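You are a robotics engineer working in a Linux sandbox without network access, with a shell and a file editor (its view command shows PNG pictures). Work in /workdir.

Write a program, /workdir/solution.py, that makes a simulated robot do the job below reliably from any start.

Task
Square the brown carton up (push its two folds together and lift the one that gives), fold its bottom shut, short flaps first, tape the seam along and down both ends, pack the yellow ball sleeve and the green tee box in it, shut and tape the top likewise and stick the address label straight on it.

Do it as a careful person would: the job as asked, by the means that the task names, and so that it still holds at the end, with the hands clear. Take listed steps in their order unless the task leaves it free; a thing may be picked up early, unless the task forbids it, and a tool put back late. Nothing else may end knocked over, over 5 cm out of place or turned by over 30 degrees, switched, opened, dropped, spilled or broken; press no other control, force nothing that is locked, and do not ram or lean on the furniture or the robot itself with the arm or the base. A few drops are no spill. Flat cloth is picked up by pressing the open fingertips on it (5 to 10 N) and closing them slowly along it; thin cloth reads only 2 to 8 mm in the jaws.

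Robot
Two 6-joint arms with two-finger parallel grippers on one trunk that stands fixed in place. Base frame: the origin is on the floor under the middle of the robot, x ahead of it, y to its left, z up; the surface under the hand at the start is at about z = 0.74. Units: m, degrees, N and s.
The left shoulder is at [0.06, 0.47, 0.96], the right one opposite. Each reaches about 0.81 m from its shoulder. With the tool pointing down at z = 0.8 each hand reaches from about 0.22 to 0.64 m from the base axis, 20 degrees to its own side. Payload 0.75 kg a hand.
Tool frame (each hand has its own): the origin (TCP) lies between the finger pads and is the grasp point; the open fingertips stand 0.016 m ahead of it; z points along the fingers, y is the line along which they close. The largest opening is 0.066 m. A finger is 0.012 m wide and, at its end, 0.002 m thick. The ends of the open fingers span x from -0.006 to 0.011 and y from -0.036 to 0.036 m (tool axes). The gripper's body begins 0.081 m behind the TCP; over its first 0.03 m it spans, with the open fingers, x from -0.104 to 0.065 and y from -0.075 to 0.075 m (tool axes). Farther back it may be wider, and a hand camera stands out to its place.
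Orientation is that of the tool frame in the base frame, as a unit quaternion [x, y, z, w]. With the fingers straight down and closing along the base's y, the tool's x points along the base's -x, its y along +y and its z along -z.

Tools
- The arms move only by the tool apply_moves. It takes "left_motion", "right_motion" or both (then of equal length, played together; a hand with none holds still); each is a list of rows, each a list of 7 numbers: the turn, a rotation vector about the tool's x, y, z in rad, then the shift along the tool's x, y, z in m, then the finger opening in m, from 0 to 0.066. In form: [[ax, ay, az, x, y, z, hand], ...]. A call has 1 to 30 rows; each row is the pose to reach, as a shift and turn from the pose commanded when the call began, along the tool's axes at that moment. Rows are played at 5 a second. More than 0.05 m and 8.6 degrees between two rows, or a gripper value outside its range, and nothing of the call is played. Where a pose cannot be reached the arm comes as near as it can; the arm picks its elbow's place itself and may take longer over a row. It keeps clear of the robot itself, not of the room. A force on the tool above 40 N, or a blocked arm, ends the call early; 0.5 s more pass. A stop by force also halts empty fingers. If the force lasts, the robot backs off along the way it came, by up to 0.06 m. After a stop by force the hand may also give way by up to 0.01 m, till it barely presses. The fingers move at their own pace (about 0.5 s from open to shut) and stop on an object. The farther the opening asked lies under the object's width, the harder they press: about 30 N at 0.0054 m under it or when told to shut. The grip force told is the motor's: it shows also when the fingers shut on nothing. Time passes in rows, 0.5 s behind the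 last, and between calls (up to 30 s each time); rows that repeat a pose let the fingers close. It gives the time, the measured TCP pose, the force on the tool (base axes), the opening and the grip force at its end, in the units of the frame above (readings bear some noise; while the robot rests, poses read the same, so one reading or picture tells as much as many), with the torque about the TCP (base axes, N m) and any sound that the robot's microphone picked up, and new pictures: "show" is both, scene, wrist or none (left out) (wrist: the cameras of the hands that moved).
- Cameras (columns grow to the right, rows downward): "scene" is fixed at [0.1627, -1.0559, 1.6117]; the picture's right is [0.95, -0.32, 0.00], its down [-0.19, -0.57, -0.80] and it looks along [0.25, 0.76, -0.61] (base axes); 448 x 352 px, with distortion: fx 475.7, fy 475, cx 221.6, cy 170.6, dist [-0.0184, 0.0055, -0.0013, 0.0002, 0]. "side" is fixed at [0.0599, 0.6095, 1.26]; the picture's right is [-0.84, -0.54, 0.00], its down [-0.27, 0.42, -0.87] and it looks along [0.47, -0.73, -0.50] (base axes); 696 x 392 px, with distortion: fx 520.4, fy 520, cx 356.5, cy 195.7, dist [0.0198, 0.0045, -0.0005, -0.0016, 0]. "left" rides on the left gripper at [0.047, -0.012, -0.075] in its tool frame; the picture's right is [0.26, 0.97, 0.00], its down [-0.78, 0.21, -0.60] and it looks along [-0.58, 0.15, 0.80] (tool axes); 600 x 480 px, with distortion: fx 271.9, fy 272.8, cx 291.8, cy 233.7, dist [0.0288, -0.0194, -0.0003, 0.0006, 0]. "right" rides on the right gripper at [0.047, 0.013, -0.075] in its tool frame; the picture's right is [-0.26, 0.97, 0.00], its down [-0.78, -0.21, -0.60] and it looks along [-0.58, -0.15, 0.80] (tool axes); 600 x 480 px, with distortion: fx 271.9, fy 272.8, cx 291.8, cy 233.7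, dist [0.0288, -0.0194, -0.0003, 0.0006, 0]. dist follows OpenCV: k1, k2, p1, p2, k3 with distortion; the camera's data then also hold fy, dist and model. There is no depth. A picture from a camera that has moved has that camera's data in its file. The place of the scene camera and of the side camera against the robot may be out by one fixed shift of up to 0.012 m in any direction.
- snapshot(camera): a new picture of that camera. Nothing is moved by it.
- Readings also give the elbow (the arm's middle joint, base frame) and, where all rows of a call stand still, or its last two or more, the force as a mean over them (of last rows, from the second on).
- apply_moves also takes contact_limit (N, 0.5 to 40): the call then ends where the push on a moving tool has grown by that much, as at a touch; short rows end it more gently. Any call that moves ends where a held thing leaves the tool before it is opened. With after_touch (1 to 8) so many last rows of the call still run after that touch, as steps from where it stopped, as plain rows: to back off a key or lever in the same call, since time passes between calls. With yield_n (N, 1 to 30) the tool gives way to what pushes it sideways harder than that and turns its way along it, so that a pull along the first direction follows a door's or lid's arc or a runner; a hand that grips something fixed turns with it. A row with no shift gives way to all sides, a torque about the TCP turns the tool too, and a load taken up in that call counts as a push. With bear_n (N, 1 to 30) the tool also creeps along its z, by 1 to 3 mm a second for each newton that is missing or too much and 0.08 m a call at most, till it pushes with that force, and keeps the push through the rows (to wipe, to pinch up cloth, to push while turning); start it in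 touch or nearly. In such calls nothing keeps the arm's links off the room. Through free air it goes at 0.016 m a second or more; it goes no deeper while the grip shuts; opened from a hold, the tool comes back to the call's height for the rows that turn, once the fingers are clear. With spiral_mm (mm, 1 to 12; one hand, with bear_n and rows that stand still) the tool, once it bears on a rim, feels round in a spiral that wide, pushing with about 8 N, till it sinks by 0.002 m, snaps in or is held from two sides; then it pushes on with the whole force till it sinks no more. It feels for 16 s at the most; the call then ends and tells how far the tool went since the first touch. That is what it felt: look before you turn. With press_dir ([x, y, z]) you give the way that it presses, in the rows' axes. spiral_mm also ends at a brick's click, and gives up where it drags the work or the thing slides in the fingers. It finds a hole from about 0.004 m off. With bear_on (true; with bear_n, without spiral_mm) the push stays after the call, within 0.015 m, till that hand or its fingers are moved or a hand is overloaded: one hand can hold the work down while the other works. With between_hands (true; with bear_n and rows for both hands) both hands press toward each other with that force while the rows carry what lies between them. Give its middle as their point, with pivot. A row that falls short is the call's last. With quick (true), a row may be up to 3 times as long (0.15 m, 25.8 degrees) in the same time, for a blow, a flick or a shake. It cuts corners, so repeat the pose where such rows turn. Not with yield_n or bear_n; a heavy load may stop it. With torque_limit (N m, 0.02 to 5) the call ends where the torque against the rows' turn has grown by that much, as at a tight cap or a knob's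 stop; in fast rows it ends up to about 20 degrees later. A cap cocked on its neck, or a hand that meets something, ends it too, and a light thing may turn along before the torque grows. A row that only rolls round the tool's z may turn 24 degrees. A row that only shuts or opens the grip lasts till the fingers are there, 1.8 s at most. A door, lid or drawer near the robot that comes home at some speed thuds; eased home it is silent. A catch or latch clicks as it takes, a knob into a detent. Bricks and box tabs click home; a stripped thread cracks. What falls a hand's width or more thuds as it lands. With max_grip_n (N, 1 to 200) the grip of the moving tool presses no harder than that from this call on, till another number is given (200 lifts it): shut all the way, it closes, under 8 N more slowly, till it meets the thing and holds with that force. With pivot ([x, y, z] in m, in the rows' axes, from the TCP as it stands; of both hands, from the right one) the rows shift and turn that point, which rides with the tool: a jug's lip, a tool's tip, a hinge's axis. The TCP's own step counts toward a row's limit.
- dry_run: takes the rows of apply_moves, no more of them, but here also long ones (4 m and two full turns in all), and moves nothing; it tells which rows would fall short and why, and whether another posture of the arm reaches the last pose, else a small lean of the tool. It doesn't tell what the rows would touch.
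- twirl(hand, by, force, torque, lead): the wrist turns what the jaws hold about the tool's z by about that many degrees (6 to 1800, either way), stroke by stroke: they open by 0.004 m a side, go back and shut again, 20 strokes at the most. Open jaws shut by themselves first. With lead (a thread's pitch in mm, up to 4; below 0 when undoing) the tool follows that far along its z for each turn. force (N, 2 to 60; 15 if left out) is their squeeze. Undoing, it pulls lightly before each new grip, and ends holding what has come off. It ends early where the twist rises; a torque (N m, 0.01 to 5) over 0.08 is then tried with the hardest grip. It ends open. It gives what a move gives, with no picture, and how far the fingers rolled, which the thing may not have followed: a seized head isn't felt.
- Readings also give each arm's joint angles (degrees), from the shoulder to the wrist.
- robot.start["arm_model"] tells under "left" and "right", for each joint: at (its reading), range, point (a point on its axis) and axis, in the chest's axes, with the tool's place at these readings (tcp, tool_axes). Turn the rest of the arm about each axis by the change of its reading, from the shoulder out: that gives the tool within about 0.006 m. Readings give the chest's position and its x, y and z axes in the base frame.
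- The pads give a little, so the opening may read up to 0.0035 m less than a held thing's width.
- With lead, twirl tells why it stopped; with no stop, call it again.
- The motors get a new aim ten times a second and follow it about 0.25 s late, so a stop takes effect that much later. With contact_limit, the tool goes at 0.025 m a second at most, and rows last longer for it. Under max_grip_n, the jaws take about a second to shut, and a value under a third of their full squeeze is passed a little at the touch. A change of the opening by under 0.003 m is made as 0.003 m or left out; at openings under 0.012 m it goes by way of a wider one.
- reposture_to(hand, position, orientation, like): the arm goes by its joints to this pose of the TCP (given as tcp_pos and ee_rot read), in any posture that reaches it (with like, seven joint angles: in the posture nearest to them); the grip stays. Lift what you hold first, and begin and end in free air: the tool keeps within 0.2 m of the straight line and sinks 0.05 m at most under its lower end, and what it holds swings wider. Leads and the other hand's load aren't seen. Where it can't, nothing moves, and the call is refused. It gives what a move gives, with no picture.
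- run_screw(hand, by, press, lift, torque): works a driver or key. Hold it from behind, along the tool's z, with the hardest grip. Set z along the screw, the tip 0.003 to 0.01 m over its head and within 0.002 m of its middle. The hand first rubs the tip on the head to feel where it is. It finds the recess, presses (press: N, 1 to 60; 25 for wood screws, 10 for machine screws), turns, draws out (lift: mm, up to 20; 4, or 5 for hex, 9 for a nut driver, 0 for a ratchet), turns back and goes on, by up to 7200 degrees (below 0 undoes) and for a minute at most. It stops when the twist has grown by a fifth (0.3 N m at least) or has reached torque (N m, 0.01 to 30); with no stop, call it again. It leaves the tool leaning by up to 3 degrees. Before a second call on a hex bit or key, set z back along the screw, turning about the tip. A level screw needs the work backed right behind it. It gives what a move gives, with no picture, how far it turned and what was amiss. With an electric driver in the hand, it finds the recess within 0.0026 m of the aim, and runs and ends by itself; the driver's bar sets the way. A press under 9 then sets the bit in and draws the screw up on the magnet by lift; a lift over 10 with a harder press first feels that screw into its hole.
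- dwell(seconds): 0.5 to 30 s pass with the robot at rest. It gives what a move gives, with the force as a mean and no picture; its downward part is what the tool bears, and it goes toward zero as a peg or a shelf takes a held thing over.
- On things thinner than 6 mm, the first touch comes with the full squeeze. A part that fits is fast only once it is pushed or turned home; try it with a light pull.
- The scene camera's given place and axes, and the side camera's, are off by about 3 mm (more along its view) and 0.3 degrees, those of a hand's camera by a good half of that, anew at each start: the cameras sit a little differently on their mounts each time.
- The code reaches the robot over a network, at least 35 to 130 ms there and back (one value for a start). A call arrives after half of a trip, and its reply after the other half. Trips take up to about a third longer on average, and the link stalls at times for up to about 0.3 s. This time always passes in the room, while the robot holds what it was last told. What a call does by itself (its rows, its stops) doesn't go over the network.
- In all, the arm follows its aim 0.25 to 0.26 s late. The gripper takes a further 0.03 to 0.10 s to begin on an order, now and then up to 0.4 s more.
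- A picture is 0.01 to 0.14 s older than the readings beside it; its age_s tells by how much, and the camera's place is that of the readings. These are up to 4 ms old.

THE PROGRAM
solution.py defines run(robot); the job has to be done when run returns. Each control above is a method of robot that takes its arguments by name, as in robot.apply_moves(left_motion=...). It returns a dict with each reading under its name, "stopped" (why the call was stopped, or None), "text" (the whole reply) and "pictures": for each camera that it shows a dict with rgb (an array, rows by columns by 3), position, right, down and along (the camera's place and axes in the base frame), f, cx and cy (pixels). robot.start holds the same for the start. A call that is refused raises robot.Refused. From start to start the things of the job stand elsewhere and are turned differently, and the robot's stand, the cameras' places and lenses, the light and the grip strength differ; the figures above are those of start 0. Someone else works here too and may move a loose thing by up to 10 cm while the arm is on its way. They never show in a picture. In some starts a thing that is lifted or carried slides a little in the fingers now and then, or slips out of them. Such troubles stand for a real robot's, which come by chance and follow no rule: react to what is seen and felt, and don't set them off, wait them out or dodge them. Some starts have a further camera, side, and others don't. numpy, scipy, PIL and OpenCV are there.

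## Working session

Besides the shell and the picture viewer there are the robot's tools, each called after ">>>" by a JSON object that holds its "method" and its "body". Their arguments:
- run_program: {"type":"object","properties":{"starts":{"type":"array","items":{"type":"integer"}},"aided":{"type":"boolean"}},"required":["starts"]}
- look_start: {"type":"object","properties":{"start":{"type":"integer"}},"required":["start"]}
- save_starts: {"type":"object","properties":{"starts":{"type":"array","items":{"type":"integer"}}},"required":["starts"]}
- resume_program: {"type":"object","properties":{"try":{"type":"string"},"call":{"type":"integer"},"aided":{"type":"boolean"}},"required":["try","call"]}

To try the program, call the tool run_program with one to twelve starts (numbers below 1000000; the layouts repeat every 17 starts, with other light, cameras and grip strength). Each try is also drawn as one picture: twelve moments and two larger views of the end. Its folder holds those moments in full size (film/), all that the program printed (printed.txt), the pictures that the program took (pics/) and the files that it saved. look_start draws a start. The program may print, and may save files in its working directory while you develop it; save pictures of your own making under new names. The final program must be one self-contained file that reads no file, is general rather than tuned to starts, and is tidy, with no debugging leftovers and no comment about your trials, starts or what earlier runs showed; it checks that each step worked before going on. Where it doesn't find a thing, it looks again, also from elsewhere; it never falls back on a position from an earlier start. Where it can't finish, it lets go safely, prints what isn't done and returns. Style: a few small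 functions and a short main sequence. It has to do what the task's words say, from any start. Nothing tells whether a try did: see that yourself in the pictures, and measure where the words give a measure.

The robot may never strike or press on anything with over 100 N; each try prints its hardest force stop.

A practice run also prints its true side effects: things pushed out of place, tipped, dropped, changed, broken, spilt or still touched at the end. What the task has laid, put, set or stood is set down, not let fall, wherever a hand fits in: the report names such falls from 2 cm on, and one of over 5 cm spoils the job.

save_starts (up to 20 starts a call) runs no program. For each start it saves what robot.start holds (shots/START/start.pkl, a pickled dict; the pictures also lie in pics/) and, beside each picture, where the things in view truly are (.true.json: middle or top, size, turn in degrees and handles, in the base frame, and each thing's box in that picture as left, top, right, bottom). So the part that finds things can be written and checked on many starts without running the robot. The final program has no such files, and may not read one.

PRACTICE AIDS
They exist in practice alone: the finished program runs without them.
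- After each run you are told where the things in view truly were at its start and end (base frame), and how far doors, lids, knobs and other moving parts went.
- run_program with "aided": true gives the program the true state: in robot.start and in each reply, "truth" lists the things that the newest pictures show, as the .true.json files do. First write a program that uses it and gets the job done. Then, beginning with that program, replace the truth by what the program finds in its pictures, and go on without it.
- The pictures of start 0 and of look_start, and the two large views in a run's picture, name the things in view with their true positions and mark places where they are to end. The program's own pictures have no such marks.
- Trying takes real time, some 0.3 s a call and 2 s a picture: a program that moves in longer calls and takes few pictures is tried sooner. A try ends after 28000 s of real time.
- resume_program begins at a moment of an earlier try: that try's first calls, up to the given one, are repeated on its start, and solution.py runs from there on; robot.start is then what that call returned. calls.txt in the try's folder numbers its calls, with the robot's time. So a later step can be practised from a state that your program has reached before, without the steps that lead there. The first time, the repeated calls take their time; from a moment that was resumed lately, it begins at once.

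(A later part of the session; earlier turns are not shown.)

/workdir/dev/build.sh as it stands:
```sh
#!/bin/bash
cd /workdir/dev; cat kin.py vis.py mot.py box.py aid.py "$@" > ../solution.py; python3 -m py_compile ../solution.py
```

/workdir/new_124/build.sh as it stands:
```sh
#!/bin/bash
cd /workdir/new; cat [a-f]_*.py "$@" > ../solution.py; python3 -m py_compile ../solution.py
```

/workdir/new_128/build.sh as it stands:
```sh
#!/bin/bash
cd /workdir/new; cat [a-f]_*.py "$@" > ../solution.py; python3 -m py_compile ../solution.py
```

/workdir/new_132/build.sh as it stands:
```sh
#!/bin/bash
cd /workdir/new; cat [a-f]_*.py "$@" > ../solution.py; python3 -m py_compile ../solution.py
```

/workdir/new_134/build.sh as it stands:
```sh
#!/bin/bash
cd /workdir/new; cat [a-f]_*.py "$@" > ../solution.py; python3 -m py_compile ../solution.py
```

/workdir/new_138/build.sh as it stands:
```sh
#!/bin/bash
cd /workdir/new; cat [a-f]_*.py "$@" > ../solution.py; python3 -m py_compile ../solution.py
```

View /workdir/runs/139_start142/film.png

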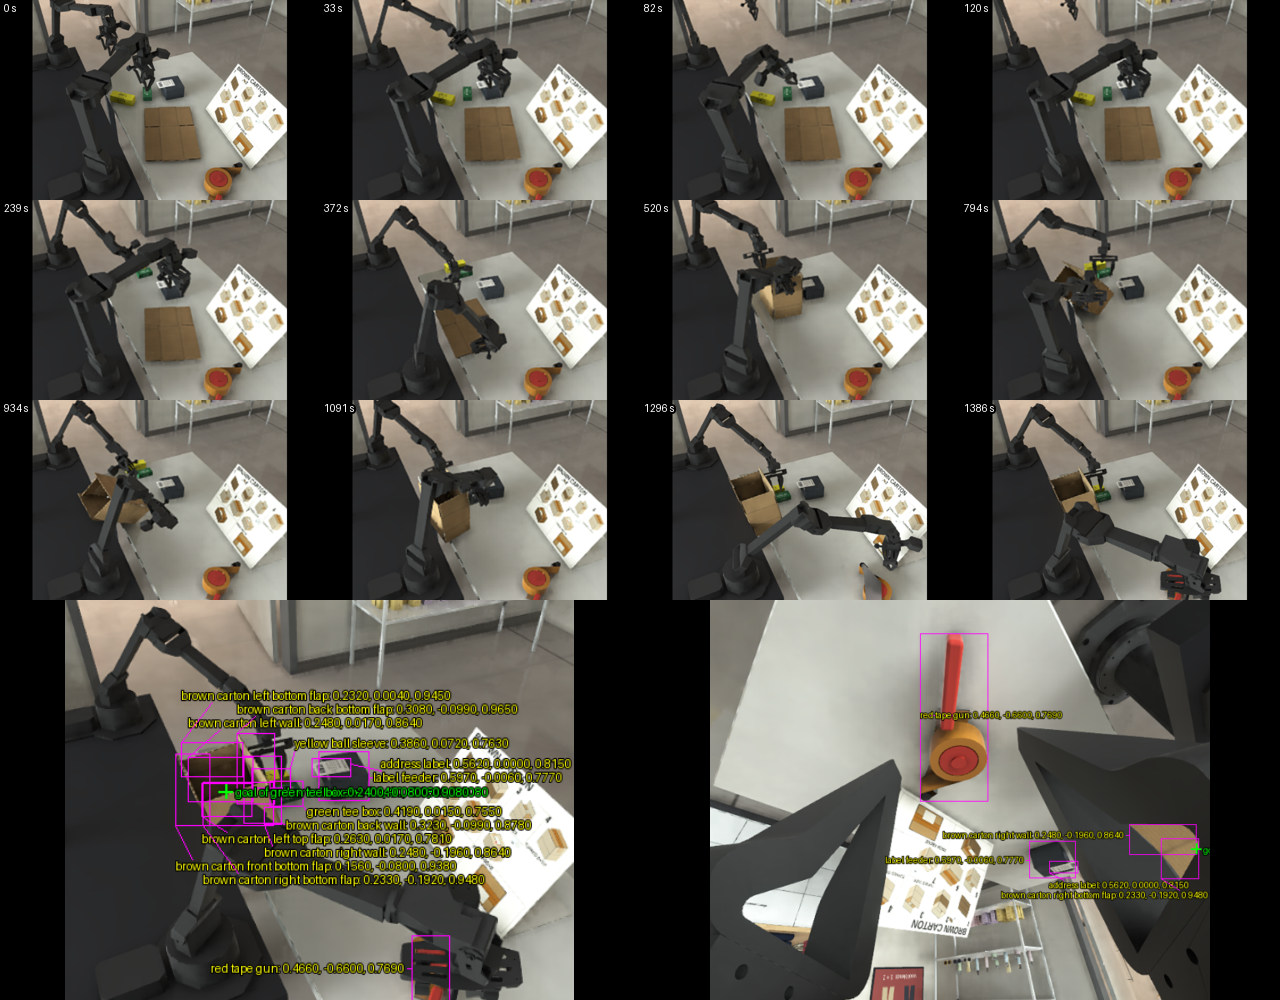

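```bash
cd /workdir; ls runs/139_start142 | head -20; cat lg.sh; ./lg.sh 139_start142 | cut -c1-220 | tail -40
```

```text
calls.txt
film
film.png
locs.pkl
log.txt
pics
printed.txt
solution.py
state01.bin
#!/bin/bash
# lg.sh RUN [from-pattern]: compact log
for d in /workdir/runs/$1*; do echo "--- $(basename $d)"; sed -n "/${2:-.}/,\$p" $d/log.txt | sed -E 's/ (sc|ri|le|si)( (sc|ri|le|si))* d=/ d=/; s/ \[-?[0-2] -?[0-2] -?[0-2]\] \[-?[0-2] -?[0-2] -?[0-2]\]//; s/ +/ /g; s/-0\b/0/g; s/ carton / /' | cut -c1-${W:-190}; done
--- 139_start142
== 1 put_back tape gun #974 t=1290 cpu=1
 why: 2 of 27 options have postures
 why: 0.06 (15 -1 2) body tape gun -30 front tape gun -8
 why: 0.10 (15 -1 1) body tape gun -33 front tape gun -36
 #980 LOST put_back/lead tape gun [0.04, 0.45, 0.08, 0.0] sc le err [65 123 20] 84 tilt 175
 r put_back/lead cost 5.31 (15 -1 1) [-18 47 60 -3 58 26]
Beginning a step anew, as the tape gun is not to be seen.
 #988 see job/look tape gun 0.02 0.29 0.1 0.77 0.08 0.36 0.23 0.38 0.39 d=337 [498 -734] 51 err [-4 -1 -3] -3 tilt 176
 #992 see job/look tape gun 0.87 0.88 0.4 0.88 0.16 0.2 0.03 0.88 0.88 d=8 [496 -736] 53 
 #999 see turn_over/strayed tape gun 0.71 0.65 0.68 0.69 d=6 [491 -737] 52 err [-4 -6 -3] -1 tilt 176
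 r put_back/turn_over cost 0.14 (-15 -1 0.16) [-42 37 83 -12 59 -87]
 #1002 grasp r put_back/turn_over w=21.7 f=33
 r put_back/turn_over cost 1.25 (-35 [446 -480 769]) [ -4 9 80 -10 110 142]
 #1018 see put_back/look tape gun 0.91 0.91 0.91 0.37 0.41 0.54 0.27 0.91 0.91 d=22 [464 -468] 31 err [-5 -3 0] 1 tilt 0
 #1025 see lead/strayed tape gun 0.74 0.68 0.6 0.57 d=2 [464 -468] 30 err [-5 -3 0] 0 tilt 0
 r put_back/lead cost 0.10 (0 1 0) [-10 14 119 5 45 -41]
 #1028 grasp r put_back/lead w=21.7 f=33
 #1035 see put_back/look tape gun 0.93 d=6 [461 -664] 40 err [-5 -4 0] 1 tilt 0
```

```bash
cd /workdir/new; ./build.sh; cp ../solution.py ../final_b.py; cd ..; python3 -c "import solution" && wc -l solution.py && grep -n "truth\|pickle\|open(" solution.py | head; awk 'length>130' solution.py | wc -l
```

```text
2324 solution.py
0
```

>>> {"method": "run_program", "body": {"starts": [144,145,146,147,148,149,150,151,153,154,158,159]}}

```text
start 144: the program ran to its end; ended at 1635 s after 1266 calls; force stops 0; side effects: none; picture: runs/140_start144/film.png
truly, at the start (base frame, m): brown carton middle [0.4, -0.174, 0.742], turned -71.0 degrees; yellow ball sleeve middle [0.339, 0.072, 0.763], turned 125.0 degrees; brown carton inside top [0.358, -0.188, 0.818], turned -71.0 degrees; green tee box middle [0.491, 0.137, 0.755], turned -112.0 degrees; address label middle [0.624, 0.046, 0.815], turned -103.0 degrees; brown carton back wall middle [0.449, -0.315, 0.751], turned to 178.0 degrees (shut 90.0, open 0.0); brown carton back bottom flap middle [0.365, -0.344, 0.751], turned to 0.0 degrees (shut 90.0, open 0.0); brown carton left wall middle [0.39, -0.145, 0.748], turned to 2.0 degrees (shut 90.0, open 0.0); brown carton right wall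 middle [0.459, -0.344, 0.744], turned to 2.0 degrees (shut 90.0, open 0.0); brown carton back top flap middle [0.533, -0.286, 0.751], turned to 0.0 degrees (shut 90.0, open 0.0); brown carton front bottom flap middle [0.316, -0.203, 0.742], turned to 0.0 degrees (shut 90.0, open 0.0); brown carton left bottom flap middle [0.31, -0.173, 0.748], turned to 0.0 degrees (shut 90.0, open 0.0); brown carton right bottom flap middle [0.379, -0.371, 0.744], turned to -0.0 degrees (shut 90.0, open 0.0); brown carton front top flap middle [0.484, -0.144, 0.742], turned to 0.0 degrees (shut 90.0, open 0.0); brown carton left top flap middle [0.47, -0.117, 0.748], turned to 0.0 degrees (shut 90.0, open 0.0); brown carton right top flap middle [0.539, -0.316, 0.744], turned to -0.0 degrees (shut 90.0, open 0.0)
truly, at the end (base frame, m): brown carton middle [0.486, -0.033, 0.792], turned -89.0 degrees; address label middle [0.37, -0.04, 0.845], turned -178.0 degrees; brown carton right top flap middle [0.411, -0.103, 0.839], turned to 90.0 degrees (shut 90.0, open 0.0); brown carton left top flap middle [0.408, 0.035, 0.838], turned to 91.3 degrees (shut 90.0, open 0.0); brown carton back top flap middle [0.371, -0.035, 0.843], turned to 90.3 degrees (shut 90.0, open 0.0); brown carton right wall middle [0.412, -0.141, 0.792], turned to 90.0 degrees (shut 90.0, open 0.0); brown carton left wall middle [0.407, 0.073, 0.792], turned to 90.0 degrees (shut 90.0, open 0.0); brown carton front top flap middle [0.448, -0.033, 0.843], turned to 90.3 degrees (shut 90.0, open 0.0); brown carton back wall middle [0.333, -0.036, 0.792], turned to 90.0 degrees (shut 90.0, open 0.0); brown carton back bottom flap middle [0.371, -0.035, 0.742], turned to 90.0 degrees (shut 90.0, open 0.0);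 brown carton front bottom flap middle [0.448, -0.033, 0.742], turned to 90.0 degrees (shut 90.0, open 0.0); label feeder middle [0.659, 0.038, 0.777], turned -103.0 degrees
truly, parts that move: brown carton back wall turns from 90 (shut) to 0 (open) degrees: 178 at the start, 46.3 to 178 on the way, 90 at the end; brown carton back bottom flap turns from 90 (shut) to 0 (open) degrees: 0 at the start, -2.4 to 90.3 on the way, 90 at the end; brown carton left wall turns from 90 (shut) to 0 (open) degrees: 2 at the start, 2 to 133.7 on the way, 90 at the end; brown carton right wall turns from 90 (shut) to 0 (open) degrees: 2 at the start, 2 to 133.7 on the way, 90 at the end; brown carton back top flap turns from 90 (shut) to 0 (open) degrees: 0 at the start, -1.2 to 90.3 on the way, 90.3 at the end; brown carton front bottom flap turns from 90 (shut) to 0 (open) degrees: 0 at the start, -1 to 90.3 on the way, 90 at the end; brown carton left bottom flap turns from 90 (shut) to 0 (open) degrees: 0 at the start, -1.5 to 98.2 on the way, 89.7 at the end; brown carton right bottom flap turns from 90 (shut) to 0 (open) degrees: -0 at the start, -0.2 to 172 on the way, 89.7 at the end
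Beginning a step anew, as a move ended early (stopped in row 28 (right hand): the held thing left the tool; the commanded pose is now the measured one).
Beginning a step anew, as a move ended early (stopped in row 24 (right hand): the held thing left the tool; the commanded pose is now the measured one).
Beginning a step anew, as a move ended early (stopped in row 8 (right hand): the held thing left the tool; the commanded pose is now the measured one).

start 145: the program ran to its end; ended at 1458 s after 1148 calls; force stops 0; side effects: none; picture: runs/140_start145/film.png
truly, at the start (base frame, m): brown carton middle [0.431, -0.163, 0.742], turned -44.0 degrees; yellow ball sleeve middle [0.385, 0.072, 0.763], turned 43.0 degrees; brown carton inside top [0.4, -0.196, 0.818], turned -44.0 degrees; green tee box middle [0.45, 0.198, 0.755], turned -152.0 degrees; address label middle [0.536, 0.065, 0.815], turned -113.0 degrees; brown carton left bottom flap middle [0.35, -0.204, 0.748], turned to 0.0 degrees (shut 90.0, open 0.0); brown carton front bottom flap middle [0.369, -0.228, 0.742], turned to 0.0 degrees (shut 90.0, open 0.0); brown carton left wall middle [0.409, -0.143, 0.748], turned to 2.0 degrees (shut 90.0, open 0.0); brown carton back bottom flap middle [0.478, -0.331, 0.751], turned to 0.0 degrees (shut 90.0, open 0.0); brown carton left top flap middle [0.467, -0.081, 0.748], turned to 0.0 degrees (shut 90.0, open 0.0); brown carton back wall middle [0.539, -0.267, 0.751], turned to 178.0 degrees (shut 90.0, open 0.0); brown carton front top flap middle [0.492, -0.099, 0.742], turned to 0.0 degrees (shut 90.0, open 0.0); brown carton right bottom flap middle [0.503, -0.349, 0.744], turned to -0.0 degrees (shut 90.0, open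 0.0); brown carton back top flap middle [0.6, -0.202, 0.751], turned to 0.0 degrees (shut 90.0, open 0.0); label feeder middle [0.568, 0.051, 0.777], turned -113.0 degrees; red tape gun middle [0.469, -0.508, 0.769], turned 18.0 degrees
truly, at the end (base frame, m): brown carton middle [0.44, -0.043, 0.792], turned -91.0 degrees; address label middle [0.324, -0.042, 0.845], turned 179.0 degrees; brown carton right top flap middle [0.361, -0.11, 0.839], turned to 90.0 degrees (shut 90.0, open 0.0); brown carton left top flap middle [0.364, 0.028, 0.838], turned to 92.0 degrees (shut 90.0, open 0.0); brown carton back top flap middle [0.324, -0.04, 0.843], turned to 90.3 degrees (shut 90.0, open 0.0); brown carton left wall middle [0.365, 0.066, 0.792], turned to 90.0 degrees (shut 90.0, open 0.0); brown carton right wall middle [0.36, -0.148, 0.792], turned to 90.0 degrees (shut 90.0, open 0.0); brown carton front top flap middle [0.401, -0.042, 0.843], turned to 90.3 degrees (shut 90.0, open 0.0); brown carton back wall middle [0.286, -0.039, 0.792], turned to 90.0 degrees (shut 90.0, open 0.0); label feeder middle [0.569, 0.051, 0.777], turned -113.0 degrees; red tape gun middle [0.468, -0.504, 0.769], turned 18.0 degrees
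truly, parts that move: brown carton left bottom flap turns from 90 (shut) to 0 (open) degrees: 0 at the start, -6 to 98.4 on the way, 89.7 at the end; brown carton front bottom flap turns from 90 (shut) to 0 (open) degrees: 0 at the start, 0 to 90.3 on the way, 90 at the end; brown carton left wall turns from 90 (shut) to 0 (open) degrees: 2 at the start, 2 to 135 on the way, 90 at the end; brown carton back bottom flap turns from 90 (shut) to 0 (open) degrees: 0 at the start, -2.9 to 90.3 on the way, 90 at the end; brown carton left top flap turns from 90 (shut) to 0 (open) degrees: 0 at the start, 0 to 172 on the way, 92 at the end; brown carton back wall turns from 90 (shut) to 0 (open) degrees: 178 at the start, 45 to 178 on the way, 90 at the end; brown carton front top flap turns from 90 (shut) to 0 (open) degrees: 0 at the start, -5.8 to 90.3 on the way, 90.3 at the end; brown carton right bottom flap turns from 90 (shut) to 0 (open) degrees: -0 at the start, -0 to 172 on the way, 89.7 at the end

start 146: the program ran to its end; ended at 1452 s after 1151 calls; force stops 0; side effects: none; picture: runs/140_start146/film.png
truly, at the start (base frame, m): brown carton middle [0.44, -0.148, 0.742], turned -81.0 degrees; yellow ball sleeve middle [0.368, 0.134, 0.763], turned 90.0 degrees; brown carton inside top [0.396, -0.155, 0.818], turned -81.0 degrees; green tee box middle [0.479, 0.145, 0.755], turned 175.0 degrees; address label middle [0.586, 0.138, 0.815], turned -73.0 degrees; brown carton front bottom flap middle [0.353, -0.162, 0.742], turned to 0.0 degrees (shut 90.0, open 0.0); brown carton left bottom flap middle [0.352, -0.131, 0.748], turned to 0.0 degrees (shut 90.0, open 0.0); brown carton back bottom flap middle [0.376, -0.31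, 0.751], turned to 0.0 degrees (shut 90.0, open 0.0); brown carton left wall middle [0.436, -0.118, 0.748], turned to 2.0 degrees (shut 90.0, open 0.0); brown carton back wall middle [0.463, -0.296, 0.751], turned to 178.0 degrees (shut 90.0, open 0.0); brown carton right bottom flap middle [0.384, -0.339, 0.744], turned to -0.0 degrees (shut 90.0, open 0.0); brown carton right wall middle [0.468, -0.326, 0.744], turned to 2.0 degrees (shut 90.0, open 0.0); brown carton left top flap middle [0.52, -0.105, 0.748], turned to 0.0 degrees (shut 90.0, open 0.0); brown carton front top flap middle [0.528, -0.134, 0.742], turned to 0.0 degrees (shut 90.0, open 0.0); brown carton back top flap middle [0.551, -0.282, 0.751], turned to 0.0 degrees (shut 90.0, open 0.0); brown carton right top flap middle [0.552, -0.313, 0.744], turned to -0.0 degrees (shut 90.0, open 0.0)
truly, at the end (base frame, m): brown carton middle [0.484, -0.04, 0.792], turned -88.0 degrees; address label middle [0.37, -0.044, 0.845], turned -177.0 degrees; brown carton right top flap middle [0.41, -0.111, 0.839], turned to 90.0 degrees (shut 90.0, open 0.0); brown carton left top flap middle [0.405, 0.026, 0.839], turned to 90.0 degrees (shut 90.0, open 0.0); brown carton back top flap middle [0.369, -0.043, 0.843], turned to 90.3 degrees (shut 90.0, open 0.0); brown carton right wall middle [0.411, -0.149, 0.792], turned to 90.0 degrees (shut 90.0, open 0.0); brown carton left wall middle [0.404, 0.064, 0.792], turned to 90.0 degrees (shut 90.0, open 0.0); brown carton front top flap middle [0.446, -0.041, 0.843], turned to 90.2 degrees (shut 90.0, open 0.0); brown carton back wall middle [0.331, -0.045, 0.792], turned to 90.0 degrees (shut 90.0, open 0.0); brown carton back bottom flap middle [0.369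, -0.043, 0.742], turned to 90.0 degrees (shut 90.0, open 0.0); brown carton front bottom flap middle [0.446, -0.041, 0.742], turned to 90.0 degrees (shut 90.0, open 0.0); label feeder middle [0.62, 0.148, 0.777], turned -73.0 degrees
truly, parts that move: brown carton front bottom flap turns from 90 (shut) to 0 (open) degrees: 0 at the start, -0.9 to 90.3 on the way, 90 at the end; brown carton left bottom flap turns from 90 (shut) to 0 (open) degrees: 0 at the start, -4.2 to 97.6 on the way, 89.7 at the end; brown carton back bottom flap turns from 90 (shut) to 0 (open) degrees: 0 at the start, -10.8 to 90.3 on the way, 90 at the end; brown carton left wall turns from 90 (shut) to 0 (open) degrees: 2 at the start, 2 to 134.1 on the way, 90 at the end; brown carton back wall turns from 90 (shut) to 0 (open) degrees: 178 at the start, 45.9 to 178 on the way, 90 at the end; brown carton right bottom flap turns from 90 (shut) to 0 (open) degrees: -0 at the start, -0.3 to 172 on the way, 89.7 at the end; brown carton right wall turns from 90 (shut) to 0 (open) degrees: 2 at the start, 2 to 134.1 on the way, 90 at the end; brown carton left top flap turns from 90 (shut) to 0 (open) degrees: 0 at the start, 0 to 172 on the way, 90 at the end
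Beginning a step anew, as a move ended early (stopped in row 5 (left hand): the held thing left the tool; the commanded pose is now the measured one).
Beginning a step anew, as a move ended early (stopped in row 12 (right hand): the held thing left the tool; the commanded pose is now the measured one).

start 147: the program ran to its end; ended at 1485 s after 1093 calls; force stops 0; side effects: none; picture: runs/140_start147/film.png
truly, at the start (base frame, m): brown carton middle [0.453, -0.085, 0.742], turned -107.0 degrees; yellow ball sleeve middle [0.318, 0.071, 0.763], turned 82.0 degrees; brown carton inside top [0.41, -0.072, 0.818], turned -107.0 degrees; green tee box middle [0.419, 0.137, 0.755], turned -20.0 degrees; address label middle [0.529, 0.152, 0.815], turned -100.0 degrees; label feeder middle [0.564, 0.146, 0.777], turned -100.0 degrees; brown carton back bottom flap middle [0.324, -0.202, 0.751], turned to 0.0 degrees (shut 90.0, open 0.0); brown carton right bottom flap middle [0.319, -0.232, 0.744], turned to -0.0 degrees (shut 90.0, open 0.0); brown carton back wall middle [0.409, -0.228, 0.751], turned to 178.0 degrees (shut 90.0, open 0.0); brown carton left bottom flap middle [0.38, -0.031, 0.748], turned to 0.0 degrees (shut 90.0, open 0.0); brown carton front bottom flap middle [0.368, -0.059, 0.742], turned to 0.0 degrees (shut 90.0, open 0.0); brown carton left wall middle [0.461, -0.056, 0.748], turned to 2.0 degrees (shut 90.0, open 0.0); brown carton back top flap middle [0.493, -0.255, 0.751], turned to 0.0 degrees (shut 90.0, open 0.0); brown carton front top flap middle [0.537, -0.111, 0.742], turned to 0.0 degrees (shut 90.0, open 0.0); brown carton left top flap middle [0.543, -0.081, 0.748], turned to 0.0 degrees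 (shut 90.0, open 0.0)
truly, at the end (base frame, m): brown carton middle [0.461, -0.035, 0.792], turned -90.0 degrees; address label middle [0.344, -0.037, 0.845], turned -179.0 degrees; brown carton right top flap middle [0.384, -0.103, 0.839], turned to 90.0 degrees (shut 90.0, open 0.0); brown carton left top flap middle [0.384, 0.034, 0.838], turned to 92.5 degrees (shut 90.0, open 0.0); brown carton back top flap middle [0.346, -0.034, 0.843], turned to 90.3 degrees (shut 90.0, open 0.0); brown carton right wall middle [0.384, -0.141, 0.792], turned to 90.0 degrees (shut 90.0, open 0.0); brown carton left wall middle [0.385, 0.073, 0.792], turned to 90.0 degrees (shut 90.0, open 0.0); brown carton front top flap middle [0.423, -0.035, 0.843], turned to 90.3 degrees (shut 90.0, open 0.0); brown carton back wall middle [0.308, -0.034, 0.792], turned to 90.0 degrees (shut 90.0, open 0.0); brown carton back bottom flap middle [0.346, -0.034, 0.742], turned to 90.0 degrees (shut 90.0, open 0.0); label feeder middle [0.564, 0.146, 0.777], turned -100.0 degrees; brown carton front bottom flap middle [0.423, -0.035, 0.742], turned to 90.0 degrees (shut 90.0, open 0.0); red tape gun middle [0.501, -0.496, 0.769], turned 20.0 degrees
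truly, parts that move: brown carton back bottom flap turns from 90 (shut) to 0 (open) degrees: 0 at the start, -2.8 to 90.3 on the way, 90 at the end; brown carton right bottom flap turns from 90 (shut) to 0 (open) degrees: -0 at the start, -0 to 172 on the way, 89.7 at the end; brown carton back wall turns from 90 (shut) to 0 (open) degrees: 178 at the start, 46.2 to 178 on the way, 90 at the end; brown carton left bottom flap turns from 90 (shut) to 0 (open) degrees: 0 at the start, -3.1 to 98.9 on the way, 89.7 at the end; brown carton front bottom flap turns from 90 (shut) to 0 (open) degrees: 0 at the start, 0 to 90.3 on the way, 90 at the end; brown carton left wall turns from 90 (shut) to 0 (open) degrees: 2 at the start, 2 to 133.8 on the way, 90 at the end; brown carton back top flap turns from 90 (shut) to 0 (open) degrees: 0 at the start, -2.6 to 90.3 on the way, 90.3 at the end; brown carton front top flap turns from 90 (shut) to 0 (open) degrees: 0 at the start, -5.5 to 90.3 on the way, 90.3 at the end

start 148: the program ran to its end; ended at 1438 s after 1138 calls; force stops 0; side effects: none; picture: runs/140_start148/film.png
truly, at the start (base frame, m): brown carton middle [0.48, -0.175, 0.742], turned -90.0 degrees; yellow ball sleeve middle [0.369, 0.038, 0.763], turned -115.0 degrees; brown carton inside top [0.435, -0.175, 0.818], turned -90.0 degrees; green tee box middle [0.491, 0.074, 0.755], turned -166.0 degrees; address label middle [0.601, 0.08, 0.815], turned -90.0 degrees; brown carton left bottom flap middle [0.395, -0.145, 0.748], turned to 0.0 degrees (shut 90.0, open 0.0); brown carton front bottom flap middle [0.391, -0.175, 0.742], turned to 0.0 degrees (shut 90.0, open 0.0); brown carton back bottom flap middle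 [0.391, -0.325, 0.751], turned to 0.0 degrees (shut 90.0, open 0.0); brown carton left wall middle [0.48, -0.145, 0.748], turned to 2.0 degrees (shut 90.0, open 0.0); brown carton right bottom flap middle [0.395, -0.355, 0.744], turned to -0.0 degrees (shut 90.0, open 0.0); brown carton back wall middle [0.48, -0.325, 0.751], turned to 178.0 degrees (shut 90.0, open 0.0); brown carton right wall middle [0.48, -0.355, 0.744], turned to 2.0 degrees (shut 90.0, open 0.0); label feeder middle [0.636, 0.08, 0.777], turned -90.0 degrees; brown carton left top flap middle [0.565, -0.145, 0.748], turned to 0.0 degrees (shut 90.0, open 0.0); brown carton front top flap middle [0.569, -0.175, 0.742], turned to 0.0 degrees (shut 90.0, open 0.0); brown carton back top flap middle [0.569, -0.325, 0.751], turned to 0.0 degrees (shut 90.0, open 0.0)
truly, at the end (base frame, m): brown carton middle [0.489, -0.035, 0.792], turned -88.0 degrees; address label middle [0.372, -0.043, 0.845], turned -177.0 degrees; brown carton right top flap middle [0.414, -0.106, 0.839], turned to 90.0 degrees (shut 90.0, open 0.0); brown carton left top flap middle [0.409, 0.031, 0.836], turned to 94.6 degrees (shut 90.0, open 0.0); brown carton back top flap middle [0.373, -0.039, 0.843], turned to 90.3 degrees (shut 90.0, open 0.0); brown carton right wall middle [0.416, -0.144, 0.792], turned to 89.9 degrees (shut 90.0, open 0.0); brown carton left wall middle [0.408, 0.069, 0.792], turned to 89.9 degrees (shut 90.0, open 0.0); brown carton front top flap middle [0.45, -0.036, 0.843], turned to 90.2 degrees (shut 90.0, open 0.0); brown carton back wall middle [0.335, -0.041, 0.792], turned to 90.1 degrees (shut 90.0, open 0.0); label feeder middle [0.636, 0.08, 0.777], turned -90.0 degrees
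truly, parts that move: brown carton left bottom flap turns from 90 (shut) to 0 (open) degrees: 0 at the start, -5.4 to 100.4 on the way, 89.7 at the end; brown carton front bottom flap turns from 90 (shut) to 0 (open) degrees: 0 at the start, -0.2 to 90.3 on the way, 89.9 at the end; brown carton back bottom flap turns from 90 (shut) to 0 (open) degrees: 0 at the start, -2.1 to 90.3 on the way, 89.8 at the end; brown carton left wall turns from 90 (shut) to 0 (open) degrees: 2 at the start, 2 to 91.5 on the way, 89.9 at the end; brown carton right bottom flap turns from 90 (shut) to 0 (open) degrees: -0 at the start, -0 to 172 on the way, 89.7 at the end; brown carton back wall turns from 90 (shut) to 0 (open) degrees: 178 at the start, 45 to 178 on the way, 90.1 at the end; brown carton right wall turns from 90 (shut) to 0 (open) degrees: 2 at the start, 2 to 135 on the way, 89.9 at the end; brown carton left top flap turns from 90 (shut) to 0 (open) degrees: 0 at the start, 0 to 172 on the way, 94.6 at the end

start 149: the program ran to its end; ended at 1737 s after 1339 calls; force stops 0; side effects: none; picture: runs/140_start149/film.png
truly, at the start (base frame, m): brown carton middle [0.48, -0.225, 0.742], turned -90.0 degrees; yellow ball sleeve middle [0.494, 0.112, 0.763], turned -171.0 degrees; brown carton inside top [0.435, -0.225, 0.818], turned -90.0 degrees; green tee box middle [0.455, -0.009, 0.755], turned 73.0 degrees; address label middle [0.601, 0.03, 0.815], turned -90.0 degrees; brown carton back bottom flap middle [0.391, -0.375, 0.751], turned to 0.0 degrees (shut 90.0, open 0.0); brown carton front bottom flap middle [0.391, -0.225, 0.742], turned to 0.0 degrees (shut 90.0, open 0.0); brown carton left bottom flap middle [0.395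, -0.195, 0.748], turned to 0.0 degrees (shut 90.0, open 0.0); brown carton right bottom flap middle [0.395, -0.405, 0.744], turned to -0.0 degrees (shut 90.0, open 0.0); brown carton back wall middle [0.48, -0.375, 0.751], turned to 178.0 degrees (shut 90.0, open 0.0); brown carton left wall middle [0.48, -0.195, 0.748], turned to 2.0 degrees (shut 90.0, open 0.0); brown carton right wall middle [0.48, -0.405, 0.744], turned to 2.0 degrees (shut 90.0, open 0.0); brown carton back top flap middle [0.569, -0.375, 0.751], turned to 0.0 degrees (shut 90.0, open 0.0); brown carton front top flap middle [0.569, -0.225, 0.742], turned to 0.0 degrees (shut 90.0, open 0.0); brown carton left top flap middle [0.565, -0.195, 0.748], turned to 0.0 degrees (shut 90.0, open 0.0); brown carton right top flap middle [0.565, -0.405, 0.744], turned to -0.0 degrees (shut 90.0, open 0.0)
truly, at the end (base frame, m): brown carton middle [0.485, -0.038, 0.792], turned -89.0 degrees; address label middle [0.369, -0.043, 0.845], turned -178.0 degrees; brown carton right top flap middle [0.41, -0.108, 0.839], turned to 89.8 degrees (shut 90.0, open 0.0); brown carton left top flap middle [0.407, 0.03, 0.838], turned to 92.1 degrees (shut 90.0, open 0.0); brown carton back top flap middle [0.37, -0.04, 0.843], turned to 90.1 degrees (shut 90.0, open 0.0); brown carton right wall middle [0.41, -0.146, 0.792], turned to 90.0 degrees (shut 90.0, open 0.0); brown carton left wall middle [0.407, 0.068, 0.792], turned to 90.0 degrees (shut 90.0, open 0.0); brown carton front top flap middle [0.447, -0.038, 0.843], turned to 90.0 degrees (shut 90.0, open 0.0); brown carton back wall middle [0.332, -0.04, 0.792], turned to 90.0 degrees (shut 90.0, open 0.0); brown carton back bottom flap middle [0.37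, -0.04, 0.742], turned to 90.0 degrees (shut 90.0, open 0.0); brown carton front bottom flap middle [0.447, -0.038, 0.742], turned to 90.0 degrees (shut 90.0, open 0.0); label feeder middle [0.636, 0.03, 0.777], turned -90.0 degrees
truly, parts that move: brown carton back bottom flap turns from 90 (shut) to 0 (open) degrees: 0 at the start, -2.5 to 90.3 on the way, 90 at the end; brown carton front bottom flap turns from 90 (shut) to 0 (open) degrees: 0 at the start, -0.4 to 90.4 on the way, 90 at the end; brown carton left bottom flap turns from 90 (shut) to 0 (open) degrees: 0 at the start, -3.2 to 98.5 on the way, 89.7 at the end; brown carton right bottom flap turns from 90 (shut) to 0 (open) degrees: -0 at the start, -0 to 172 on the way, 89.7 at the end; brown carton back wall turns from 90 (shut) to 0 (open) degrees: 178 at the start, 45.7 to 178 on the way, 90 at the end; brown carton left wall turns from 90 (shut) to 0 (open) degrees: 2 at the start, 2 to 134.3 on the way, 90 at the end; brown carton right wall turns from 90 (shut) to 0 (open) degrees: 2 at the start, 2 to 134.3 on the way, 90 at the end; brown carton back top flap turns from 90 (shut) to 0 (open) degrees: 0 at the start, -2.2 to 90.3 on the way, 90.1 at the end
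Beginning a step anew, as the right arm finds no way.
Beginning a step anew, as the left hand missed its hold.
Beginning a step anew, as a move ended early (stopped in row 5 (left hand): the held thing left the tool; the commanded pose is now the measured one).
Beginning a step anew, as a move ended early (stopped in row 9 (right hand): the held thing left the tool; the commanded pose is now the measured one).

start 150: the program ran to its end; ended at 1608 s after 1230 calls; force stops 0; side effects: none; picture: runs/140_start150/film.png
truly, at the start (base frame, m): brown carton middle [0.502, -0.132, 0.742], turned -110.0 degrees; yellow ball sleeve middle [0.363, 0.241, 0.763], turned 85.0 degrees; brown carton inside top [0.46, -0.117, 0.818], turned -110.0 degrees; green tee box middle [0.47, 0.051, 0.755], turned -20.0 degrees; address label middle [0.628, 0.082, 0.815], turned -66.0 degrees; brown carton back bottom flap middle [0.368, -0.244, 0.751], turned to 0.0 degrees (shut 90.0, open 0.0); brown carton front bottom flap middle [0.419, -0.102, 0.742], turned to 0.0 degrees (shut 90.0, open 0.0); brown carton left bottom flap middle [0.432, -0.075, 0.748], turned to 0.0 degrees (shut 90.0, open 0.0); brown carton right bottom flap middle [0.362, -0.273, 0.744], turned to -0.0 degrees (shut 90.0, open 0.0); brown carton back wall middle [0.452, -0.274, 0.751], turned to 178.0 degrees (shut 90.0, open 0.0); brown carton left wall middle [0.512, -0.104, 0.748], turned to 2.0 degrees (shut 90.0, open 0.0); brown carton back top flap middle [0.535, -0.303, 0.751], turned to 0.0 degrees (shut 90.0, open 0.0); brown carton front top flap middle [0.586, -0.162, 0.742], turned to 0.0 degrees (shut 90.0, open 0.0); brown carton left top flap middle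 [0.592, -0.133, 0.748], turned to 0.0 degrees (shut 90.0, open 0.0); red tape gun middle [0.548, -0.485, 0.769], turned 23.0 degrees; label feeder middle [0.66, 0.096, 0.777], turned -66.0 degrees
truly, at the end (base frame, m): brown carton middle [0.486, -0.032, 0.793], turned -90.0 degrees; address label middle [0.367, -0.032, 0.845], turned 179.0 degrees; brown carton right top flap middle [0.408, -0.1, 0.84], turned to 90.0 degrees (shut 90.0, open 0.0); brown carton left top flap middle [0.41, 0.037, 0.838], turned to 92.3 degrees (shut 90.0, open 0.0); brown carton back top flap middle [0.37, -0.032, 0.843], turned to 90.3 degrees (shut 90.0, open 0.0); brown carton right wall middle [0.408, -0.139, 0.793], turned to 89.6 degrees (shut 90.0, open 0.0); brown carton left wall middle [0.41, 0.075, 0.793], turned to 89.6 degrees (shut 90.0, open 0.0); brown carton front top flap middle [0.448, -0.032, 0.843], turned to 90.2 degrees (shut 90.0, open 0.0); brown carton back wall middle [0.332, -0.032, 0.792], turned to 90.4 degrees (shut 90.0, open 0.0); brown carton back bottom flap middle [0.371, -0.032, 0.742], turned to 89.7 degrees (shut 90.0, open 0.0); label feeder middle [0.66, 0.096, 0.777], turned -66.0 degrees
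truly, parts that move: brown carton back bottom flap turns from 90 (shut) to 0 (open) degrees: 0 at the start, -2 to 90.3 on the way, 89.7 at the end; brown carton front bottom flap turns from 90 (shut) to 0 (open) degrees: 0 at the start, 0 to 90.3 on the way, 89.1 at the end; brown carton left bottom flap turns from 90 (shut) to 0 (open) degrees: 0 at the start, -6.4 to 100.5 on the way, 89.6 at the end; brown carton right bottom flap turns from 90 (shut) to 0 (open) degrees: -0 at the start, -0 to 172 on the way, 89.6 at the end; brown carton back wall turns from 90 (shut) to 0 (open) degrees: 178 at the start, 45.8 to 178 on the way, 90.4 at the end; brown carton left wall turns from 90 (shut) to 0 (open) degrees: 2 at the start, 2 to 134.2 on the way, 89.6 at the end; brown carton back top flap turns from 90 (shut) to 0 (open) degrees: 0 at the start, -1.8 to 90.3 on the way, 90.3 at the end; brown carton front top flap turns from 90 (shut) to 0 (open) degrees: 0 at the start, -4.7 to 90.3 on the way, 90.2 at the end
Beginning a step anew, as a move ended early (stopped in row 10 (right hand): the held thing left the tool; the commanded pose is now the measured one).
Beginning a step anew, as a move ended early (stopped in row 10 (right hand): the held thing left the tool; the commanded pose is now the measured one).

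start 151: the program ran to its end; ended at 1489 s after 1150 calls; force stops 0; side effects: none; picture: runs/140_start151/film.png
truly, at the start (base frame, m): brown carton middle [0.524, -0.236, 0.742], turned -68.0 degrees; yellow ball sleeve middle [0.484, 0.138, 0.763], turned -47.0 degrees; brown carton inside top [0.483, -0.253, 0.818], turned -68.0 degrees; green tee box middle [0.446, -0.011, 0.755], turned 65.0 degrees; address label middle [0.628, 0.06, 0.815], turned -93.0 degrees; brown carton left bottom flap middle [0.434, -0.24, 0.748], turned to 0.0 degrees (shut 90.0, open 0.0); brown carton front bottom flap middle [0.442, -0.27, 0.742], turned to 0.0 degrees (shut 90.0, open 0.0); brown carton back bottom flap middle [0.499, -0.408, 0.751], turned to 0.0 degrees (shut 90.0, open 0.0); brown carton left wall middle [0.512, -0.208, 0.748], turned to 2.0 degrees (shut 90.0, open 0.0); brown carton right bottom flap middle [0.514, -0.435, 0.744], turned to -0.0 degrees (shut 90.0, open 0.0); brown carton back wall middle [0.581, -0.375, 0.751], turned to 178.0 degrees (shut 90.0, open 0.0); brown carton right wall middle [0.592, -0.403, 0.744], turned to 2.0 degrees (shut 90.0, open 0.0); brown carton left top flap middle [0.591, -0.176, 0.748], turned to 0.0 degrees (shut 90.0, open 0.0); brown carton front top flap middle [0.606, -0.202, 0.742], turned to 0.0 degrees (shut 90.0, open 0.0); brown carton back top flap middle [0.663, -0.341, 0.751], turned to 0.0 degrees (shut 90.0, open 0.0); brown carton right top flap middle [0.671, -0.37, 0.744], turned to -0.0 degrees (shut 90.0, open 0.0)
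truly, at the end (base frame, m): brown carton middle [0.524, -0.036, 0.792], turned -90.0 degrees; address label middle [0.407, -0.04, 0.845], turned -178.0 degrees; brown carton right top flap middle [0.447, -0.105, 0.839], turned to 90.0 degrees (shut 90.0, open 0.0); brown carton left top flap middle [0.447, 0.032, 0.836], turned to 95.1 degrees (shut 90.0, open 0.0); brown carton back top flap middle [0.408, -0.037, 0.843], turned to 90.3 degrees (shut 90.0, open 0.0); brown carton right wall middle [0.447, -0.143, 0.792], turned to 89.7 degrees (shut 90.0, open 0.0); brown carton left wall middle [0.447, 0.07, 0.792], turned to 89.7 degrees (shut 90.0, open 0.0); brown carton front top flap middle [0.486, -0.036, 0.843], turned to 90.2 degrees (shut 90.0, open 0.0); brown carton back wall middle [0.37, -0.037, 0.792], turned to 90.3 degrees (shut 90.0, open 0.0); brown carton back bottom flap middle [0.408, -0.037, 0.742], turned to 90.0 degrees (shut 90.0, open 0.0); brown carton front bottom flap middle [0.486, -0.036, 0.742], turned to 90.0 degrees (shut 90.0, open 0.0); label feeder middle [0.664, 0.058, 0.777], turned -93.0 degrees
truly, parts that move: brown carton left bottom flap turns from 90 (shut) to 0 (open) degrees: 0 at the start, -3.4 to 98.4 on the way, 89.7 at the end; brown carton front bottom flap turns from 90 (shut) to 0 (open) degrees: 0 at the start, -0.9 to 90.3 on the way, 90 at the end; brown carton back bottom flap turns from 90 (shut) to 0 (open) degrees: 0 at the start, -2.6 to 90.3 on the way, 90 at the end; brown carton left wall turns from 90 (shut) to 0 (open) degrees: 2 at the start, 2 to 134.6 on the way, 89.7 at the end; brown carton right bottom flap turns from 90 (shut) to 0 (open) degrees: -0 at the start, -0 to 172 on the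 way, 89.9 at the end; brown carton back wall turns from 90 (shut) to 0 (open) degrees: 178 at the start, 45.4 to 178 on the way, 90.3 at the end; brown carton right wall turns from 90 (shut) to 0 (open) degrees: 2 at the start, 2 to 134.6 on the way, 89.7 at the end; brown carton left top flap turns from 90 (shut) to 0 (open) degrees: 0 at the start, 0 to 172 on the way, 95.1 at the end

start 153: the program ran to its end; ended at 1799 s after 1360 calls; force stops 0; side effects: none; picture: runs/140_start153/film.png
truly, at the start (base frame, m): brown carton middle [0.458, -0.162, 0.742], turned -77.0 degrees; yellow ball sleeve middle [0.391, 0.181, 0.763], turned 102.0 degrees; brown carton inside top [0.414, -0.171, 0.818], turned -77.0 degrees; green tee box middle [0.393, 0.055, 0.755], turned 9.0 degrees; address label middle [0.525, 0.099, 0.815], turned -116.0 degrees; brown carton back bottom flap middle [0.404, -0.327, 0.751], turned to 0.0 degrees (shut 90.0, open 0.0); brown carton back wall middle [0.491, -0.308, 0.751], turned to 178.0 degrees (shut 90.0, open 0.0); brown carton front bottom flap middle [0.371, -0.181, 0.742], turned to 0.0 degrees (shut 90.0, open 0.0); brown carton right bottom flap middle [0.415, -0.356, 0.744], turned to -0.0 degrees (shut 90.0, open 0.0); brown carton left bottom flap middle [0.368, -0.151, 0.748], turned to 0.0 degrees (shut 90.0, open 0.0); brown carton right wall middle [0.497, -0.337, 0.744], turned to 2.0 degrees (shut 90.0, open 0.0); brown carton left wall middle [0.451, -0.132, 0.748], turned to 2.0 degrees (shut 90.0, open 0.0); brown carton back top flap middle [0.577, -0.288, 0.751], turned to 0.0 degrees (shut 90.0, open 0.0); brown carton front top flap middle [0.544, -0.142, 0.742], turned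 to 0.0 degrees (shut 90.0, open 0.0); brown carton left top flap middle [0.534, -0.113, 0.748], turned to 0.0 degrees (shut 90.0, open 0.0); label feeder middle [0.556, 0.084, 0.777], turned -116.0 degrees
truly, at the end (base frame, m): brown carton middle [0.474, -0.056, 0.792], turned -89.0 degrees; address label middle [0.356, -0.062, 0.845], turned -178.0 degrees; brown carton right top flap middle [0.399, -0.126, 0.839], turned to 90.0 degrees (shut 90.0, open 0.0); brown carton left top flap middle [0.396, 0.011, 0.837], turned to 93.9 degrees (shut 90.0, open 0.0); brown carton back top flap middle [0.359, -0.059, 0.843], turned to 90.3 degrees (shut 90.0, open 0.0); brown carton right wall middle [0.4, -0.165, 0.792], turned to 90.0 degrees (shut 90.0, open 0.0); brown carton left wall middle [0.395, 0.049, 0.792], turned to 90.0 degrees (shut 90.0, open 0.0); brown carton front top flap middle [0.436, -0.057, 0.843], turned to 90.2 degrees (shut 90.0, open 0.0); brown carton back wall middle [0.321, -0.059, 0.792], turned to 90.0 degrees (shut 90.0, open 0.0); label feeder middle [0.556, 0.084, 0.777], turned -116.0 degrees; red tape gun middle [0.53, -0.493, 0.769], turned 0.0 degrees
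truly, parts that move: brown carton back bottom flap turns from 90 (shut) to 0 (open) degrees: 0 at the start, -1.7 to 90.3 on the way, 90 at the end; brown carton back wall turns from 90 (shut) to 0 (open) degrees: 178 at the start, 45 to 178 on the way, 90 at the end; brown carton front bottom flap turns from 90 (shut) to 0 (open) degrees: 0 at the start, -0.6 to 90.3 on the way, 89.9 at the end; brown carton right bottom flap turns from 90 (shut) to 0 (open) degrees: -0 at the start, -0 to 172 on the way, 89.7 at the end; brown carton left bottom flap turns from 90 (shut) to 0 (open) degrees: 0 at the start, -4.4 to 98.7 on the way, 89.7 at the end; brown carton right wall turns from 90 (shut) to 0 (open) degrees: 2 at the start, 2 to 135 on the way, 90 at the end; brown carton left wall turns from 90 (shut) to 0 (open) degrees: 2 at the start, 2 to 135 on the way, 90 at the end; brown carton back top flap turns from 90 (shut) to 0 (open) degrees: 0 at the start, -4.9 to 90.3 on the way, 90.3 at the end
Beginning a step anew, as the left hand missed its hold.
Beginning a step anew, as a move ended early (stopped in row 12 (right hand): the held thing left the tool; the commanded pose is now the measured one).
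Beginning a step anew, as a move ended early (stopped in row 8 (right hand): the held thing left the tool; the commanded pose is now the measured one).
Beginning a step anew, as a move ended early (stopped in row 9 (right hand): the held thing left the tool; the commanded pose is now the measured one).
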